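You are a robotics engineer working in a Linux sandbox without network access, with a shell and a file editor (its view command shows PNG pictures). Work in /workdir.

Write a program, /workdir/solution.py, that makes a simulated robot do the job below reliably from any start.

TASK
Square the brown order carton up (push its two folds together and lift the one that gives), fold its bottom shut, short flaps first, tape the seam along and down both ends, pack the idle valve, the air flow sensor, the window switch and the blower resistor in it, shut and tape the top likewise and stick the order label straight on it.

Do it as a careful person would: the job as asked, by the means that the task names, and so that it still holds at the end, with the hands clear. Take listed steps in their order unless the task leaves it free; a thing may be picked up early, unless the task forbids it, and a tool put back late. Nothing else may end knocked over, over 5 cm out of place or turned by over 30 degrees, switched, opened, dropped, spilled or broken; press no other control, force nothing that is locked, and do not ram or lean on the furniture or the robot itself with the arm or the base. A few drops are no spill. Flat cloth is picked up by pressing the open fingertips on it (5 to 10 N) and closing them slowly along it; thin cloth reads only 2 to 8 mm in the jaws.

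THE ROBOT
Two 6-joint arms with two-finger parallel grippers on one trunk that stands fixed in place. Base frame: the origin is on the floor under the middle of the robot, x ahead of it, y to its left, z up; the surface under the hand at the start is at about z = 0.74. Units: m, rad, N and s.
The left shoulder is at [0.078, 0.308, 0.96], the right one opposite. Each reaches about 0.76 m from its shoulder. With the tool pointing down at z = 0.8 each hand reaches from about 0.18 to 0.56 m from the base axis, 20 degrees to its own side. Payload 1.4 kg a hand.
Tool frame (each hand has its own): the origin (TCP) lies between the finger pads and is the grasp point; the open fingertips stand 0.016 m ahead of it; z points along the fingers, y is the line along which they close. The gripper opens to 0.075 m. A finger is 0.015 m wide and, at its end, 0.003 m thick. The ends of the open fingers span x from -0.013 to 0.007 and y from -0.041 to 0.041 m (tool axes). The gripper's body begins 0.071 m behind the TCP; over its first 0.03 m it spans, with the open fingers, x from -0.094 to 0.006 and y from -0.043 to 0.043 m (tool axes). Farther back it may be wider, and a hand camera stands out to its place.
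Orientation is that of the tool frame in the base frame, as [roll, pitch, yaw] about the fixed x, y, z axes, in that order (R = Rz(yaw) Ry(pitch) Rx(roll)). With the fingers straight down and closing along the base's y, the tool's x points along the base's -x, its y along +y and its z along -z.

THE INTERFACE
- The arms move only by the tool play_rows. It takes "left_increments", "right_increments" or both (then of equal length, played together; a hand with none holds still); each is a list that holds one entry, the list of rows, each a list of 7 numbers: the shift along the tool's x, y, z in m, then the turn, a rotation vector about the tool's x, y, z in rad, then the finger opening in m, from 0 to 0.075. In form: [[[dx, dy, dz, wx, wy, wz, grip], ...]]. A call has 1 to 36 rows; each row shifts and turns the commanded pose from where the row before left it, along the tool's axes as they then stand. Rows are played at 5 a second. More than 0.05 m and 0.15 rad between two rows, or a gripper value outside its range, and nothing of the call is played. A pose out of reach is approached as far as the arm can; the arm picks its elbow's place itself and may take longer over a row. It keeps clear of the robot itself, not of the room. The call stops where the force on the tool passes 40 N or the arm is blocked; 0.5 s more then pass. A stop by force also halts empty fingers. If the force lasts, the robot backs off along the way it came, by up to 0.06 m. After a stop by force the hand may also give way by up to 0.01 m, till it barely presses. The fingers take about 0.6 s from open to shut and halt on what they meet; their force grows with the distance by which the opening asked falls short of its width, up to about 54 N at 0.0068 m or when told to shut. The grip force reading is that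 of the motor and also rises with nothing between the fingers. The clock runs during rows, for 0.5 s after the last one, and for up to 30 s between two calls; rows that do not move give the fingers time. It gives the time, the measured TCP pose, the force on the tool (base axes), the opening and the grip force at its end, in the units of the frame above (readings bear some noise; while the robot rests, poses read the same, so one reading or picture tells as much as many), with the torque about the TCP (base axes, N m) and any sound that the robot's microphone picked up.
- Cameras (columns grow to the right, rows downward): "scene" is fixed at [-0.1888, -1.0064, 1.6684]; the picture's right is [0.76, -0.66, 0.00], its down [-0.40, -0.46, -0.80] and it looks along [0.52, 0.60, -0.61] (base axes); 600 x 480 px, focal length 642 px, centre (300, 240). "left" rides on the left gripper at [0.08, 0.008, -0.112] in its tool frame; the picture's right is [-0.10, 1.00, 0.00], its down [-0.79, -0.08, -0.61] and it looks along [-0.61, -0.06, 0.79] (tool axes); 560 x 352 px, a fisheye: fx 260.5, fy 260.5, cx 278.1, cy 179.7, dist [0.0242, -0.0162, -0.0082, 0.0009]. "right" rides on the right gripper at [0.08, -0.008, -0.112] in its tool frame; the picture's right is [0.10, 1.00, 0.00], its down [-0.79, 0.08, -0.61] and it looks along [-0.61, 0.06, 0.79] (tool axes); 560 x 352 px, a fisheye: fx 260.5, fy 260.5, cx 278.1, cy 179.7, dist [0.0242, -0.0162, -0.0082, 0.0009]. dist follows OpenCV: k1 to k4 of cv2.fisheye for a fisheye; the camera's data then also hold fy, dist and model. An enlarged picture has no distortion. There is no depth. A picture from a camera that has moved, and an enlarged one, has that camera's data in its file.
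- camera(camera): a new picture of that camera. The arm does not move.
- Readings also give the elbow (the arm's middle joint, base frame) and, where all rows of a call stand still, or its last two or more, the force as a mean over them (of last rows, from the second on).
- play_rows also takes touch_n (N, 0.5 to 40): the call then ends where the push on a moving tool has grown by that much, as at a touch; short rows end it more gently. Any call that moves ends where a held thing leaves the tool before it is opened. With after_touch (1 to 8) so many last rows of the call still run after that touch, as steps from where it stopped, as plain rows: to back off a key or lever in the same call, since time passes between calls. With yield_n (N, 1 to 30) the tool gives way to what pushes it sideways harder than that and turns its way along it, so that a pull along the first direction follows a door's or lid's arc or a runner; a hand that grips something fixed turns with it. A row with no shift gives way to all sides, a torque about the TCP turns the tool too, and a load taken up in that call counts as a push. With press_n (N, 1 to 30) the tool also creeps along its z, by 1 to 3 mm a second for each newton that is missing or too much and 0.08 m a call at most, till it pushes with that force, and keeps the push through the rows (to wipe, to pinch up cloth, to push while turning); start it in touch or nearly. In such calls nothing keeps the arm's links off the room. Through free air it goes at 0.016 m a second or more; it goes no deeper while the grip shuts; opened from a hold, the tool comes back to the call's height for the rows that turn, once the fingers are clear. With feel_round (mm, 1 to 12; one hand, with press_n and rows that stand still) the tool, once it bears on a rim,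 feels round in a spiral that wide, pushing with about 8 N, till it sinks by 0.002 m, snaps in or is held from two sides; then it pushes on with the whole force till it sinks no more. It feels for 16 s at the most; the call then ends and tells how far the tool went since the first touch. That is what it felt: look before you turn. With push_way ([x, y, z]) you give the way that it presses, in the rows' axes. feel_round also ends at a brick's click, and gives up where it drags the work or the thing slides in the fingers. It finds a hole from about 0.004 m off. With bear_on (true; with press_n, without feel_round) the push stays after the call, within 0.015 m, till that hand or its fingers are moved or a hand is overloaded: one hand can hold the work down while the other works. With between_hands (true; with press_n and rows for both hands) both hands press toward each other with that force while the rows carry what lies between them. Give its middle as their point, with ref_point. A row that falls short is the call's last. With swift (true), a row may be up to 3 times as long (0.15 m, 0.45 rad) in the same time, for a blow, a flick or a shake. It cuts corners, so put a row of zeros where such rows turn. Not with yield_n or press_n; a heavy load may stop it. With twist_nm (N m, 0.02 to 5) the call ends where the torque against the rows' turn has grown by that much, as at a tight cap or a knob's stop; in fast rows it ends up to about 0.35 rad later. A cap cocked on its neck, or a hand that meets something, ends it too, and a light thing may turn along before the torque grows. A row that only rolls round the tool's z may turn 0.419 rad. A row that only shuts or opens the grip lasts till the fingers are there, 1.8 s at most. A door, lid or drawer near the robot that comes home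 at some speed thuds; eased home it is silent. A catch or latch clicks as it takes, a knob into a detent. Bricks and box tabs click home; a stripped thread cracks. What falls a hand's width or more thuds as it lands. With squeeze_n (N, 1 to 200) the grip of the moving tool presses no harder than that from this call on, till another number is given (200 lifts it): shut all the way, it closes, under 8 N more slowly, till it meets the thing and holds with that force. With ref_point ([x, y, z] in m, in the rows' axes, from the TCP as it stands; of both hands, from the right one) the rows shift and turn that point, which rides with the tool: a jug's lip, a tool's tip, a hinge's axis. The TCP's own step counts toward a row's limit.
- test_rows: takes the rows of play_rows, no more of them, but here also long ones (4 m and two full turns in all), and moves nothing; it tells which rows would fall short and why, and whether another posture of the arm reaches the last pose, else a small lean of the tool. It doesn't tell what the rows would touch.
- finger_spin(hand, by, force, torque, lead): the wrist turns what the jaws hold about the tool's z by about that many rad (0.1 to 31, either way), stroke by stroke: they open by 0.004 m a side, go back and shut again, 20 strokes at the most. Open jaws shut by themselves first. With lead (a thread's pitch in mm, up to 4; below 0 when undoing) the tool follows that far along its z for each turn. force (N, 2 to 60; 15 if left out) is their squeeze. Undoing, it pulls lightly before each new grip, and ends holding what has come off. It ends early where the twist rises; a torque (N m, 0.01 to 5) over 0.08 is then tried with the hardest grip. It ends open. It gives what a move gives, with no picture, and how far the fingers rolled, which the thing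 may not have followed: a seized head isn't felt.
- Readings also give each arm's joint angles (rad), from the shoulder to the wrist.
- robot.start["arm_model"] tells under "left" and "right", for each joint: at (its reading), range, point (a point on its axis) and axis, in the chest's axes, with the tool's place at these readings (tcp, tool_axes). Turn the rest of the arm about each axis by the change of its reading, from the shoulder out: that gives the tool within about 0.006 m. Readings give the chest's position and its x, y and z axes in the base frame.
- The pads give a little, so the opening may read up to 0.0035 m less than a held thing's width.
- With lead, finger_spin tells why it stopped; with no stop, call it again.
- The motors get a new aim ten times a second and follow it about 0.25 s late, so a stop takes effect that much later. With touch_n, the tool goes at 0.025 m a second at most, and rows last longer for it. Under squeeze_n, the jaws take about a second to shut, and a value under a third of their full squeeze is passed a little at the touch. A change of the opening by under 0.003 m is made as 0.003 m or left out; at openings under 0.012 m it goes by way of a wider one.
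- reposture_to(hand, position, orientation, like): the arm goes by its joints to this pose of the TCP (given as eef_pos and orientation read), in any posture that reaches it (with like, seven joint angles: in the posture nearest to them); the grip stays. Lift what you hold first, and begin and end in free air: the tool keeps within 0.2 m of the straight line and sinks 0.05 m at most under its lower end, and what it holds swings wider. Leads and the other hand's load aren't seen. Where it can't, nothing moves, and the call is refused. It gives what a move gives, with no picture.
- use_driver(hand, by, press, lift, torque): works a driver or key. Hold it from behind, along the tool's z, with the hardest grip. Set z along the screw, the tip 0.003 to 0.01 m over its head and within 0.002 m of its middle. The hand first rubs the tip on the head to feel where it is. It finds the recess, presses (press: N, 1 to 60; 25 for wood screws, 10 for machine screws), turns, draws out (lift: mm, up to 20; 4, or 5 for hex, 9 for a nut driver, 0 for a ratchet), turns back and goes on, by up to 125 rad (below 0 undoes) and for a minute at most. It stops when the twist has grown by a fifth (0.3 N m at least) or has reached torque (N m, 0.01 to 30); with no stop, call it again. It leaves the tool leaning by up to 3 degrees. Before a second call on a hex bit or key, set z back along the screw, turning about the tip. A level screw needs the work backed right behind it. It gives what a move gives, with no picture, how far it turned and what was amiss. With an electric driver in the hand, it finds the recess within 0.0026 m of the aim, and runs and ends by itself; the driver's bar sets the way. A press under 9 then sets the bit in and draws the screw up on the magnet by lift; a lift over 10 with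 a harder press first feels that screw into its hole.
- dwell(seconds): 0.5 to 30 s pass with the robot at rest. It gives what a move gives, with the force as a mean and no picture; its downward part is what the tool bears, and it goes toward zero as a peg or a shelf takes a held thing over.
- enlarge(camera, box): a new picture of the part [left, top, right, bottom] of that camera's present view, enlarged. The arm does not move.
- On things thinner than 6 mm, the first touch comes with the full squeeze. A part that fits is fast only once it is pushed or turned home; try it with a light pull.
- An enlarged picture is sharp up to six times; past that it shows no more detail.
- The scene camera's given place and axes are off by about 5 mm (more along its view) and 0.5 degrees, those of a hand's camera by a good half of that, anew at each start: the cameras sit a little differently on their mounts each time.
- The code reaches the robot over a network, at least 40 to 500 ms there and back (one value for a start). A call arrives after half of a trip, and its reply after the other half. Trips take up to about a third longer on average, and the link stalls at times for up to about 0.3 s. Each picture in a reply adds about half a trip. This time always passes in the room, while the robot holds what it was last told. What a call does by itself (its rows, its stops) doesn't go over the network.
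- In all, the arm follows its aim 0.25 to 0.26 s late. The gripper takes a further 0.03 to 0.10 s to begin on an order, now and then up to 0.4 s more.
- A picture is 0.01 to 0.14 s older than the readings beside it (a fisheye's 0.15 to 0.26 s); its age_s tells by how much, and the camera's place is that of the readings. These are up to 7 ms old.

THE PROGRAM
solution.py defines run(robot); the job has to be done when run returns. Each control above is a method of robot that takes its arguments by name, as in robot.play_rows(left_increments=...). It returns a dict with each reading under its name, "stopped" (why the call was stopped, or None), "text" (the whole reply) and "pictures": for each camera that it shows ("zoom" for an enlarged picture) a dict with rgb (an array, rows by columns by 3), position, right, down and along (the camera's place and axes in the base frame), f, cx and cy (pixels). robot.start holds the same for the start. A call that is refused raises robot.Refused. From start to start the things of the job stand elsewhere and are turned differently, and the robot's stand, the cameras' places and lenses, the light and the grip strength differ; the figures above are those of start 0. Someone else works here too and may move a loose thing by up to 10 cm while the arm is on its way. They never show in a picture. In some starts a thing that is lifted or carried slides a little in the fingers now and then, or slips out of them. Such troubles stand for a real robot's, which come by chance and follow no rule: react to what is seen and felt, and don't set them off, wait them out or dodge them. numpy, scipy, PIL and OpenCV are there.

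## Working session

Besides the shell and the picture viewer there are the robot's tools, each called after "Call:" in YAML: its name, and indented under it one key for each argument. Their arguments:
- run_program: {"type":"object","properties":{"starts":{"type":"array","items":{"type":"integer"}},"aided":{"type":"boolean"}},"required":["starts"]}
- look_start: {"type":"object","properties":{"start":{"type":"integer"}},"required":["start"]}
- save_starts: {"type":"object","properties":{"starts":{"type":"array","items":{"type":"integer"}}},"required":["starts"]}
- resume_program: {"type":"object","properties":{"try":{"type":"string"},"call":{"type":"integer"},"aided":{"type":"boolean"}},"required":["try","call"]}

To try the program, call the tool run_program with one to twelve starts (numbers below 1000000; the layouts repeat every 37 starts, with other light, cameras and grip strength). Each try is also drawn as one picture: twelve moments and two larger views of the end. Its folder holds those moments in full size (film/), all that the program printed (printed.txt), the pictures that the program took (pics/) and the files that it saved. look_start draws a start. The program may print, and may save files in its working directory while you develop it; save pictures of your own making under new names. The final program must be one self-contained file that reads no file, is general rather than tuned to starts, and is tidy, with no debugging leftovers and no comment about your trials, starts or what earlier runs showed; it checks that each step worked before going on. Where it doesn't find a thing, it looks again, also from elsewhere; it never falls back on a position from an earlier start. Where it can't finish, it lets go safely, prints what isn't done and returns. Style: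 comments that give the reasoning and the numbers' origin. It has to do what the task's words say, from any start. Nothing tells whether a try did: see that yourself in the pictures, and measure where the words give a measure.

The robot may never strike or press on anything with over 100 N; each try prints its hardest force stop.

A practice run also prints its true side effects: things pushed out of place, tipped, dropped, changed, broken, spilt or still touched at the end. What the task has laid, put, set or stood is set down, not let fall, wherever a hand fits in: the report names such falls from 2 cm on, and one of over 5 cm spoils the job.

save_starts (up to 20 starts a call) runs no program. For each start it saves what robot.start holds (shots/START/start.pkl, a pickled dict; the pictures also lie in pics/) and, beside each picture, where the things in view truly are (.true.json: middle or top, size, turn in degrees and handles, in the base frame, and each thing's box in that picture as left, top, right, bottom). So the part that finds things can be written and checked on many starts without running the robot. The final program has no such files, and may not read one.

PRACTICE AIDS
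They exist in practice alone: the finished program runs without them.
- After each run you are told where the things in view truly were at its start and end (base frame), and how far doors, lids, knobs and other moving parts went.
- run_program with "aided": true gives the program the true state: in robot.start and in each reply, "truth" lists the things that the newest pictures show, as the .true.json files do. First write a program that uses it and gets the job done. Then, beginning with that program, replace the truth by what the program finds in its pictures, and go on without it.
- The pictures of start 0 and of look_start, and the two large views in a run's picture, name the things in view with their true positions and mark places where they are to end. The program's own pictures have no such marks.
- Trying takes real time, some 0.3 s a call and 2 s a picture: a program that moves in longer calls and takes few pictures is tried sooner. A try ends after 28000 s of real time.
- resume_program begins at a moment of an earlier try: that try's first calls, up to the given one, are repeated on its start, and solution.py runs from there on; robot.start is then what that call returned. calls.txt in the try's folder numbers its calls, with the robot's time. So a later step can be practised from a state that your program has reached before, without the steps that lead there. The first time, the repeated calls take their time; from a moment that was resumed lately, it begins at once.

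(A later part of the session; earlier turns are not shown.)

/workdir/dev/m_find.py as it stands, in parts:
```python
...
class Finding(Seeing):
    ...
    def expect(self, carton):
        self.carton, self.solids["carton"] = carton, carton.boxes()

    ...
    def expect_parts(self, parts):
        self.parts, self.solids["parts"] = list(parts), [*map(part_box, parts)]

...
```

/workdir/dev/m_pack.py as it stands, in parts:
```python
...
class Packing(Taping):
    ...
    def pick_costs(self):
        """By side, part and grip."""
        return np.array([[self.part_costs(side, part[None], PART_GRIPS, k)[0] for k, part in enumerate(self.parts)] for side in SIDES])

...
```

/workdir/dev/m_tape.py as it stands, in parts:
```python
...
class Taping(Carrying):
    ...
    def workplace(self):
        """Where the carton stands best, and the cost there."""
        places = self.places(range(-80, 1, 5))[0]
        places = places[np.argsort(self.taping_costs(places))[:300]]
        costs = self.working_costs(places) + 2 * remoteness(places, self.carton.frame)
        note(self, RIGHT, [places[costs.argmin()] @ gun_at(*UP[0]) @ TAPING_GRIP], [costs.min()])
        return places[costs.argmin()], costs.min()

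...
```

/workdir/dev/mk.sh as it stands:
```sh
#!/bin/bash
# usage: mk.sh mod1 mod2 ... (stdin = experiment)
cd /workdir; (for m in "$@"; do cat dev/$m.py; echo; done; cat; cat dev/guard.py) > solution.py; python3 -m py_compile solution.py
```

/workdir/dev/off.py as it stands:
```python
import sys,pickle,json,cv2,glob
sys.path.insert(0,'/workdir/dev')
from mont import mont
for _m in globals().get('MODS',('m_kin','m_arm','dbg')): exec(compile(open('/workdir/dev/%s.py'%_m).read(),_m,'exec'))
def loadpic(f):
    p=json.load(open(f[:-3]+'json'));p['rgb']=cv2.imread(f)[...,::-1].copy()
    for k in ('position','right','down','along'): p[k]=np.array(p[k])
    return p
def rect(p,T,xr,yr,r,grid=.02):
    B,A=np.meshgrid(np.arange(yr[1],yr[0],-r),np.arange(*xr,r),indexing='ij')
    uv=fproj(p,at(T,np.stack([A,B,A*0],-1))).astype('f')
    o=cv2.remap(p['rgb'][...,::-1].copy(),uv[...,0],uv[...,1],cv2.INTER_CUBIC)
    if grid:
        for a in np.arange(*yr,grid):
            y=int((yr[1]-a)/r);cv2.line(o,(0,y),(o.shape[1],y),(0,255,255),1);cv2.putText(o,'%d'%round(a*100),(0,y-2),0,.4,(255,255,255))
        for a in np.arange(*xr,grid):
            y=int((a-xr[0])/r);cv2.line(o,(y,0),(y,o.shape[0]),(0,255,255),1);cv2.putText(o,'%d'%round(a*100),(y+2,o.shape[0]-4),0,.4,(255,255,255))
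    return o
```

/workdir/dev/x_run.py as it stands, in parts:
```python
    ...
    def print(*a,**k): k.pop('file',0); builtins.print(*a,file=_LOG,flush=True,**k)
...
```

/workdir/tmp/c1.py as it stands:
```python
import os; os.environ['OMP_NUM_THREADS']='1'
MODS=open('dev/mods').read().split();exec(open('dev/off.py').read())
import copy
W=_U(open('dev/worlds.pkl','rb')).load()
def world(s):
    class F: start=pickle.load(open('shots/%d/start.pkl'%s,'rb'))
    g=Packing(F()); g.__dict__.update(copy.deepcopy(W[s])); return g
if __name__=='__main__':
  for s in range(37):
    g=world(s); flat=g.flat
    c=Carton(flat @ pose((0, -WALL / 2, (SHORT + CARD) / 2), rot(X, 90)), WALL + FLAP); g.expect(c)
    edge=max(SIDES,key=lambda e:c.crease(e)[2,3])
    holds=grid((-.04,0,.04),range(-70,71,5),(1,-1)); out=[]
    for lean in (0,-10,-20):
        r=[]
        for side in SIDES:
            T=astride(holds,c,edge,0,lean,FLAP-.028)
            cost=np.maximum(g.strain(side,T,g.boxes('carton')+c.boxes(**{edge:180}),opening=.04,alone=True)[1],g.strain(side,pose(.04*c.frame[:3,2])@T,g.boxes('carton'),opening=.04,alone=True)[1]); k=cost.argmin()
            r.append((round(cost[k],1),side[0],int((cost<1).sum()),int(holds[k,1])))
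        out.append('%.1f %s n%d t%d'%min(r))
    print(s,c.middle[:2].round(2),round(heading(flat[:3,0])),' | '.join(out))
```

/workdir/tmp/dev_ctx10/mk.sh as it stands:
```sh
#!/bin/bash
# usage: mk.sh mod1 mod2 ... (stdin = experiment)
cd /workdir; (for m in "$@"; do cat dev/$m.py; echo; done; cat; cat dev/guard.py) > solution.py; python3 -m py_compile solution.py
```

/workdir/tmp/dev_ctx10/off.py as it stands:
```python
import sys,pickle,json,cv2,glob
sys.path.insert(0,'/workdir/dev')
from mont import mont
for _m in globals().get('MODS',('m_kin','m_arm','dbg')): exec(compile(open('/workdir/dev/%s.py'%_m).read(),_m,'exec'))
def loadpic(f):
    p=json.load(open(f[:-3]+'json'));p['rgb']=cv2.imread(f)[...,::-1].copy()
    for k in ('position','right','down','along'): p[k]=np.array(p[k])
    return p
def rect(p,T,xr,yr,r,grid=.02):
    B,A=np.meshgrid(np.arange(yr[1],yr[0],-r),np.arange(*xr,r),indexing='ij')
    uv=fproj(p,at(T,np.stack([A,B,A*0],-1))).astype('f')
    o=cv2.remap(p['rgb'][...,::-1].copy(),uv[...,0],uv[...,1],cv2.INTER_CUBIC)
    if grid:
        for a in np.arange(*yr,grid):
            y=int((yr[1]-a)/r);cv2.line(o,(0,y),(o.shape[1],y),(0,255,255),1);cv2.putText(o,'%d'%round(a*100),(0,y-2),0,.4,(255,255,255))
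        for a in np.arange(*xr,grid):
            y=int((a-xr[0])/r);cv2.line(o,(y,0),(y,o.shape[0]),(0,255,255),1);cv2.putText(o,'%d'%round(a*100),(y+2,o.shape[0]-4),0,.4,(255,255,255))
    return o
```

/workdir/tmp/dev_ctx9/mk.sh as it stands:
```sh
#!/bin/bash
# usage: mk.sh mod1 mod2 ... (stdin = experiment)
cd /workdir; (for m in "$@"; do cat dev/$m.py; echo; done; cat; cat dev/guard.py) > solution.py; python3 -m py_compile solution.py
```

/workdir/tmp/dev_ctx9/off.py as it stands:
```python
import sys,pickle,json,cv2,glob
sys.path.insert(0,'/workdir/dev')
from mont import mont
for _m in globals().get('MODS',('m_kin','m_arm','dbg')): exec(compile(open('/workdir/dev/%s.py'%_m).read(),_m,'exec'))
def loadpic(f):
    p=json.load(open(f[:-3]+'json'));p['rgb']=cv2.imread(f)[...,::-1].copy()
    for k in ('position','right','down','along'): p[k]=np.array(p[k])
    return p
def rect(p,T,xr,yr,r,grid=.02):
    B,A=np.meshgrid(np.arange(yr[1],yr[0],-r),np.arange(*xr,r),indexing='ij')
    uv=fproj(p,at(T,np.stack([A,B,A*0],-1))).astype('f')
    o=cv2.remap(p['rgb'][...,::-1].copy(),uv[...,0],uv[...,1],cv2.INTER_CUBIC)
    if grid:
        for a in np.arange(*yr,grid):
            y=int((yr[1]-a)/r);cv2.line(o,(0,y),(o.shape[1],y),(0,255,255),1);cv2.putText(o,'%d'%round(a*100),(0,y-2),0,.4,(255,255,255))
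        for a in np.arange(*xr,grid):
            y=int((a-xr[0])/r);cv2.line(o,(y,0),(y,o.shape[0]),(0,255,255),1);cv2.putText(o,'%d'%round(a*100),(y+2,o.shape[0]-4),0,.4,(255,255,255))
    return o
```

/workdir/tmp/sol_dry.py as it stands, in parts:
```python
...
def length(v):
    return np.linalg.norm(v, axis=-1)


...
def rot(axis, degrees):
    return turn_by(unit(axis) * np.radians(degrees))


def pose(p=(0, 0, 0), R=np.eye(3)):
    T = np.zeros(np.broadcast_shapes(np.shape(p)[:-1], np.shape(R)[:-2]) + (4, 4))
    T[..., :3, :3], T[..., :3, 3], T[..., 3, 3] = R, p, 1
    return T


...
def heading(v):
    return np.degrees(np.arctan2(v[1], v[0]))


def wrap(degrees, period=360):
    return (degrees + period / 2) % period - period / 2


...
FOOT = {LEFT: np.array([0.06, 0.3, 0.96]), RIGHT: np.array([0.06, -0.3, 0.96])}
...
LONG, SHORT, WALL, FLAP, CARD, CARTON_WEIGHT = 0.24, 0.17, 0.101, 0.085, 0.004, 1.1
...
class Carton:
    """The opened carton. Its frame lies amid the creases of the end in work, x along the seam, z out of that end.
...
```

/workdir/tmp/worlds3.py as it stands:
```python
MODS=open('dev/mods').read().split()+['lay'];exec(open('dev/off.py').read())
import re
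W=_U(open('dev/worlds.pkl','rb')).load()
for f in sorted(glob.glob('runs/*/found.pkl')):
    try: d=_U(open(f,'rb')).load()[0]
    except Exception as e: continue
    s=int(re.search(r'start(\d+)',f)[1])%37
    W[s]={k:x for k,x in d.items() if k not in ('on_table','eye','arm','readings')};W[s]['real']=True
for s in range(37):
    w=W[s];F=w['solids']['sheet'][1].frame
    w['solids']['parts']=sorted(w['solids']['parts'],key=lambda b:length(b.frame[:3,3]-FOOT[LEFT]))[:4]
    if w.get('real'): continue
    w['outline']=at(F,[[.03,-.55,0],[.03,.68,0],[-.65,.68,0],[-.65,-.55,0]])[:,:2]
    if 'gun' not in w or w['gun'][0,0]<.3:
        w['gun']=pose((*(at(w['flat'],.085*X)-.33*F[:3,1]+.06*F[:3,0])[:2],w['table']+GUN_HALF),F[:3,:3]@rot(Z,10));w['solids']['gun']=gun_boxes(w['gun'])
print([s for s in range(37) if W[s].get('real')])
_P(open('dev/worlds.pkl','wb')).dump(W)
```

```bash
cd /workdir; python3 tmp/worlds3.py >/dev/null; cat > tmp/e6.py <<'E'
exec(open('tmp/c1.py').read().split("if __name")[0])
import multiprocessing as mp
note=lambda *a:None
def one(s):
    g=world(s); g.expect_parts([pose((*b.frame[:2,3],g.table),b.frame[:3,:3]) for b in g.solids['parts']])
    a=g.pick_costs().min(2); parts=g.solids['parts']; g.solids['parts']=[]
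    g.expect(Carton(g.flat @ pose((0, -WALL / 2, (SHORT + CARD) / 2), rot(X, 90)), WALL + FLAP)); site,c=g.workplace(); g.solids['parts']=parts
    c2=g.workplace()[1]
    g.expect(Carton(site,WALL+FLAP)); b=g.pick_costs().min(2)
    return '%d site %s %.1f/%.1f '%(s,site[:2,3].round(2),c,c2)+' | '.join('%s r%.2f off%d flat %.1f%s site %.1f'%(p[:2,3].round(2),length(p[:2,3]-FOOT[SIDES[a[:,k].argmin()]][:2]),abs(wrap(heading(p[:3,0])-heading(p[:3,3]-FOOT[SIDES[a[:,k].argmin()]]),180)),a[:,k].min(),'lr'[a[:,k].argmin()],b[:,k].min()) for k,p in enumerate(g.parts) if b[:,k].min()>2.5)
with mp.Pool(2) as p: print('\n'.join(p.map(one,range(37))))
E
python3 tmp/e6.py
```

```text
0 site [ 0.5  -0.15] 2.1/3.4 [0.64 0.11] r0.61 off71 flat 6.8l site 6.8 | [ 0.58 -0.06] r0.57 off36 flat 0.7r site 24.0
1 site [ 0.48 -0.17] 0.5/0.9 
2 site [ 0.46 -0.17] 0.7/1.8 [ 0.47 -0.03] r0.49 off9 flat 0.6r site 3.0
3 site [ 0.44 -0.25] 1.8/3.3 [ 0.48 -0.09] r0.47 off64 flat 0.6r site 4.0 | [ 0.64 -0.01] r0.65 off13 flat 5.7r site 24.5
4 site [ 0.46 -0.25] 1.9/5.3 [ 0.49 -0.15] r0.45 off23 flat 0.6r site 15.1 | [ 0.68 -0.26] r0.62 off54 flat 9.8r site 26.7
5 site [ 0.44 -0.22] 1.5/2.0 
6 site [ 0.44 -0.22] 1.9/2.0 
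7 site [ 0.52 -0.12] 3.1/7.8 [ 0.5  -0.08] r0.49 off26 flat 0.6r site 12.5 | [ 0.59 -0.1 ] r0.56 off85 flat 1.6r site 20.3
8 site [ 0.48 -0.17] 0.6/0.7 
9 site [ 0.48 -0.1 ] 0.6/0.7 
10 site [ 0.5  -0.15] 0.6/1.2 [0.49 0.03] r0.50 off30 flat 0.6l site 4.0
11 site [ 0.42 -0.27] 2.5/2.5 
12 site [ 0.48 -0.1 ] 0.5/0.5 
13 site [ 0.48 -0.15] 0.4/0.7 
14 site [ 0.42 -0.27] 2.0/2.4 
15 site [ 0.48 -0.1 ] 0.3/0.4 [0.43 0.07] r0.43 off55 flat 0.6l site 4.8 | [0.62 0.1 ] r0.59 off55 flat 1.3l site 3.9
16 site [ 0.44 -0.22] 1.1/3.7 [ 0.39 -0.11] r0.38 off25 flat 0.6r site 12.7 | [ 0.62 -0.05] r0.61 off36 flat 1.8r site 4.4 | [ 0.56 -0.15] r0.53 off39 flat 0.6r site 17.7
17 site [ 0.48 -0.12] 0.6/0.6 
18 site [ 0.46 -0.2 ] 0.7/1.7 [ 0.41 -0.04] r0.48 off55 flat 0.6l site 3.5 | [0.6  0.09] r0.57 off82 flat 3.2l site 3.2
19 site [ 0.46 -0.17] 0.6/0.6 
20 site [ 0.48 -0.17] 0.5/0.8 
21 site [ 0.44 -0.22] 1.9/1.9 
22 site [ 0.46 -0.17] 0.6/0.6 
23 site [ 0.48 -0.17] 0.4/0.4 
24 site [ 0.5  -0.15] 1.0/1.2 [0.57 0.04] r0.57 off51 flat 0.7l site 2.6
25 site [ 0.5  -0.17] 1.7/4.0 [ 0.52 -0.06] r0.52 off8 flat 0.6r site 23.2 | [0.71 0.09] r0.69 off65 flat 130.7l site 130.7
26 site [ 0.48 -0.1 ] 0.5/0.6 
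27 site [ 0.5  -0.15] 2.0/2.0 [0.69 0.08] r0.66 off45 flat 7.3l site 7.3
28 site [ 0.48 -0.17] 0.8/1.4 
29 site [ 0.52 -0.17] 2.9/4.0 [ 0.76 -0.17] r0.71 off63 flat 152.8r site 152.8
30 site [ 0.5 -0.1] 1.5/1.5 
31 site [ 0.48 -0.17] 1.0/1.9 [ 0.65 -0.16] r0.61 off36 flat 0.8r site 19.7
32 site [ 0.42 -0.27] 2.7/3.6 
33 site [ 0.44 -0.22] 2.0/2.0 
34 site [ 0.48 -0.17] 0.4/4.7 [ 0.35 -0.16] r0.33 off59 flat 0.6r site 7.1
35 site [ 0.46 -0.17] 0.5/0.9 [ 0.54 -0.05] r0.54 off15 flat 1.7r site 19.5
36 site [ 0.42 -0.27] 1.7/1.7 
```

```bash
cd /workdir && ls dev && wc -c dev/m_*.py && cat dev/go.sh && cat dev/mods && nproc && free -g
```

```text
base.py
dbg.py
dry.py
go.sh
guard.py
kin.py
last.sh
lay.py
lg.sh
m_arm.py
m_body.py
m_carry.py
m_carton.py
m_erect.py
m_eyes.py
m_find.py
m_fold.py
m_job.py
m_kin.py
m_label.py
m_pack.py
m_plan.py
m_shove.py
m_tape.py
m_things.py
m_view.py
mk.sh
mods
mont.py
off.py
old_twist.py
p.sh
seen.sh
stubs.py
sub.py
worlds.pkl
x_fold.py
x_gun.py
x_run.py
  8783 dev/m_arm.py
  3970 dev/m_body.py
  9819 dev/m_carry.py
  3050 dev/m_carton.py
  9079 dev/m_erect.py
  6916 dev/m_eyes.py
 13133 dev/m_find.py
  7870 dev/m_fold.py
  1451 dev/m_job.py
  5697 dev/m_kin.py
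  8670 dev/m_label.py
  9311 dev/m_pack.py
 10651 dev/m_plan.py
  7600 dev/m_shove.py
 15190 dev/m_tape.py
  2379 dev/m_things.py
  7886 dev/m_view.py
131455 total
#!/bin/bash
# go.sh 'settings' : build the dev program
cd /workdir; echo "$1" | dev/mk.sh $(cat dev/mods) x_run
m_kin m_arm m_body m_plan m_view m_eyes m_carton m_things m_find m_shove m_erect m_fold m_carry m_tape m_pack m_label m_job dbg x_fold
2
               total        used        free      shared  buff/cache   available
Mem:               3           0           3           0           0           3
Swap:              0           0           0
```

```bash
cd /workdir && cat dev/m_shove.py dev/m_job.py
```

```text
# ------------------------------------------------------------------ shoving the carton over the table

GYRATION = 0.135                              # about how far from its middle the carton bears on the table


def all_standing(xs, ys, yaws, z):
    x, y, yaw = grid(xs, ys, yaws).T
    return pose(np.c_[x, y, 0 * x + z], frame_zx(Z, arm_plane(np.radians(yaw))[0]))


def at_each(frames, points):
    return points @ np.swapaxes(frames[:, :3, :3], 1, 2) + frames[:, None, :3, 3]


def hull(height, top=FLAP):
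    """The carton as one box in its own frame."""
    return Box(pose(), (-LONG / 2 - CARD, -SHORT / 2 - CARD, -height), (LONG / 2 + CARD, SHORT / 2 + CARD, top))


def remoteness(frames, goal):
    """About how far the corners of cartons lie from the goal's. Half a turn changes nothing."""
    return length(frames[..., :2, 3] - goal[:2, 3]) + 0.15 * np.arccos(np.abs(frames[..., :3, 0] @ goal[:3, 0]).clip(0, 1))


class Shoving(Finding):

    def room_round(self, frames, thing, overhang=0.02, boxes=None):
        """How clear of the other things and of the table's edge a box would be in each frame."""
        points = at_each(frames, thing.points())
        return np.min([box.distance(points).min(1) for box in boxes or self.boxes("carton")]
                      + [within(self.outline, points).min(1) + overhang], 0)

    def better_place(self, frame, places, cost_at, gain):
        """The nearby place that makes the next step easiest, if it gains that much over the present one."""
        now = cost_at(frame)
        costs = [cost_at(place) + 3 * remoteness(place, frame) for place in places if now > gain]
        print('  cost here %.1f best %.1f' % (now, min(costs, default=now)))
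        return places[np.argmin(costs)] if min(costs, default=now) < now - gain else None

    def shove_carton(self, goal):
        carton = self.carton
        carton.frame = self.shove(carton.frame, hull(carton.height, 0).placed(carton.frame), GYRATION, goal, self.solids["carton"])
        self.find_carton()

    def plan_shove(self, side, edge, inward, depth, moves, boxes):
        """The pose in which the shut fingers reach that deep past a point of an upper edge, and its cost."""
        R = attitudes(side, edge, range(-30, 61, 10), range(-60, 61, 15), range(-100, 101, 25))
        R = R[(rise(R, -inward) > -35) & (rise(R, Z) > 15)]
        tips, ridges = (ends @ np.swapaxes(R, 1, 2) for ends in (RIDGE_START, RIDGE_WAY))
        lowest = tips[..., 2].min(1, keepdims=True)
        under = np.concatenate([tips, tips + ridges * ((lowest + depth - tips[..., 2]) / ridges[..., 2]).clip(0)[..., None]], 1)
        foremost = under[np.arange(len(R)), (under @ inward).argmax(1)]
        options = pose(edge - np.c_[foremost[:, :2], lowest + depth], R)
        return self.easiest(side, options, [pose(-0.018 * inward), *moves], boxes, over(10 - rise(R, -inward), 45),
                            touching=4, opening=0, alone=True)

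    def shove(self, frame, thing, gyration, goal, own):
        """One push with a fingertip on a side of a box, towards the goal and with a second push in mind. frame lies at the
        thing's balance; own are its boxes among the solids. Gives the frame that should result."""
        boxes, shape = [box for box in self.boxes() if box not in own], thing.placed(inv(frame))
        depth, stride, pushes = min(2 * thing.half[2], 0.03), gyration / 27, []
        for turn, aside in product(INWARD.values(), np.linspace(-0.8, 0.8, 5)):
            inward, along = rot(Z, turn).T[:2]
            spot = at(shape.frame, (aside * along - inward + Z) * shape.half)
            # With dry friction it slides along the push and turns by the push's leverage.
            step = pose(stride * inward, turn_by(stride * cross(spot, inward) * Z / gyration ** 2))
            where = at(frame, spot), frame[:3, :3] @ inward, depth
            cost, side = min((self.plan_shove(side, *where, [], boxes)[1], side) for side in SIDES)
            if cost < 4 and min(box.distance(where[0] - 0.018 * where[1] - depth * Z) for box in boxes) > 0.008:
                pushes += [(cost, side, where, np.array([np.linalg.matrix_power(step, k) for k in range(0, count, 2)]))
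                           for count in range(3, 20, 2)]
        if not pushes:
            return frame
        ease, steps = np.array([push[0] for push in pushes]) / 100, np.array([push[3][-1] for push in pushes])
        first = remoteness(frame @ steps, goal)
        second = (remoteness((frame @ steps)[:, None] @ steps, goal) + ease + 0.015).min(1)
        wanted = min(0.03, self.room_round(frame[None], shape, 0.05, boxes)[0])
        costs = 0.25 * first + np.minimum(first, second) + over(wanted - self.room_round(frame @ steps, shape, 0.05, boxes), 0.08)
        plans = []
        for k in np.argsort(costs + ease)[:40]:
            _, side, where, way = pushes[k]
            if len(plans) < 8:
                moves = frame @ way @ inv(frame)
                T, cost = self.plan_shove(side, *where, moves[-1:], boxes)
                plans += [(costs[k] + cost / 100 + over(cost - 4, 10), side, where[1], T, moves, cost)] * bool(cost < 6)
        if not plans:
            return frame
        _, side, inward, T, moves, cost = min(plans, key=lambda plan: plan[0])
        note(self, side, [T], [cost, 1000 + 1000 * remoteness(frame, goal), 1000 + 1000 * remoteness(moves[-1] @ frame, goal)])
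        print('  shove from', frame[:2, 3].round(3), round(heading(frame[:3, 0])), 'to', (moves[-1] @ frame)[:2, 3].round(3), round(heading((moves[-1] @ frame)[:3, 0])), 'goal', goal[:2, 3].round(3), round(heading(goal[:3, 0])))
        off = pose(-0.018 * inward) @ T
        self.make_room(side)
        self.go(side, pose(0.03 * Z) @ off, 0)
        self.line({side: off}, pace=0.008, push={side: -Z * (thing.half[2] < 0.02)})       # by a low thing it slides on the table
        self.line({side: list(moves @ T)}, pace=0.008)
        self.line({side: [moves[-1] @ off, pose(0.03 * Z) @ moves[-1] @ off]}, pace=0.012, push={side: 0 * Z})
        return moves[-1] @ frame

    def plan_drag(self, side, spots, boxes):
        R = attitudes(side, spots.mean(0), range(0, 76, 5), rolls=range(-45, 46, 15))
        return self.choose(side, [poking(spot, R, Z) for spot in spots], [boxes] * len(spots), [1 + R[:, 2, 2]] * len(spots),
                           touching=4, opening=0, alone=True)

    def drag(self, frame, goal, spots, own):
        """Fingertips bear on a thing's top and take it along, for they hold better than the table. spots: by side, in its frame."""
        frames, boxes = np.array([between(frame, goal, t) for t in np.linspace(0, 1, 4)]), [box for box in self.boxes() if box not in own]
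        ways = {side: self.plan_drag(side, at_each(frames, np.array([spot]))[:, 0], boxes)[0] for side, spot in spots.items()}
        for side, spot in spots.items(): note(self, side, ways[side], [self.plan_drag(side, at_each(frames, np.array([spot]))[:, 0], boxes)[1]])
        for side in SIDES:
            self.park(side)
        for side, way in ways.items():
            self.go(side, pose(0.025 * Z) @ way[0], 0)
        self.settle(*ways, within=0.003)
        self.line({side: way[0] for side, way in ways.items()}, pace=0.008)
        self.stay(ways, 3, push=dict.fromkeys(ways, -PRESS * Z))
        for side in ways: trace(self, side, 'on')
        self.line(ways, pace=0.006)
        for side in ways: trace(self, side, 'there')
        self.line({side: pose(0.04 * Z) @ way[-1] for side, way in ways.items()}, pace=0.008, push=dict.fromkeys(ways, 0 * Z))

# ------------------------------------------------------------------ the job

class Job(Labelling):

    def steps(self):
        return [("finding the things", self.find_all), ("making room", self.clear_gun), ("squaring the carton up", self.square_up),
                ("standing it up", self.stand_up), ("folding the bottom", self.fold_flaps), ("taping the bottom", self.tape_seam), ("turning it over", self.turn_upright),
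                ("packing the parts", self.pack), ("folding the top", self.fold_flaps), ("taping the top", self.tape_seam),
                ("putting the tape gun back", self.return_gun), ("laying the label on", self.stick_label),
                ("pressing the label down", self.smooth_label)]

    def persist(self, step):
        """After a mishap: let go, look at the carton, and go on with the step from how things then stand."""
        for _ in range(3):
            try:
                return step()
            except Missed as trouble:
                print('MISSED', trouble)
                self.let_go()
                if self.carton:
                    self.find_carton()
        step()


def run(robot):
    job = Job(robot)
    steps = job.steps()
    try:
        while steps:
            job.persist(steps[0][1])
            del steps[0]
    except (Failed, robot.Refused) as trouble:
        print("Stopped, because %s. Not done: %s." % (trouble, ", ".join(name for name, _ in steps)))
    job.let_go()
```

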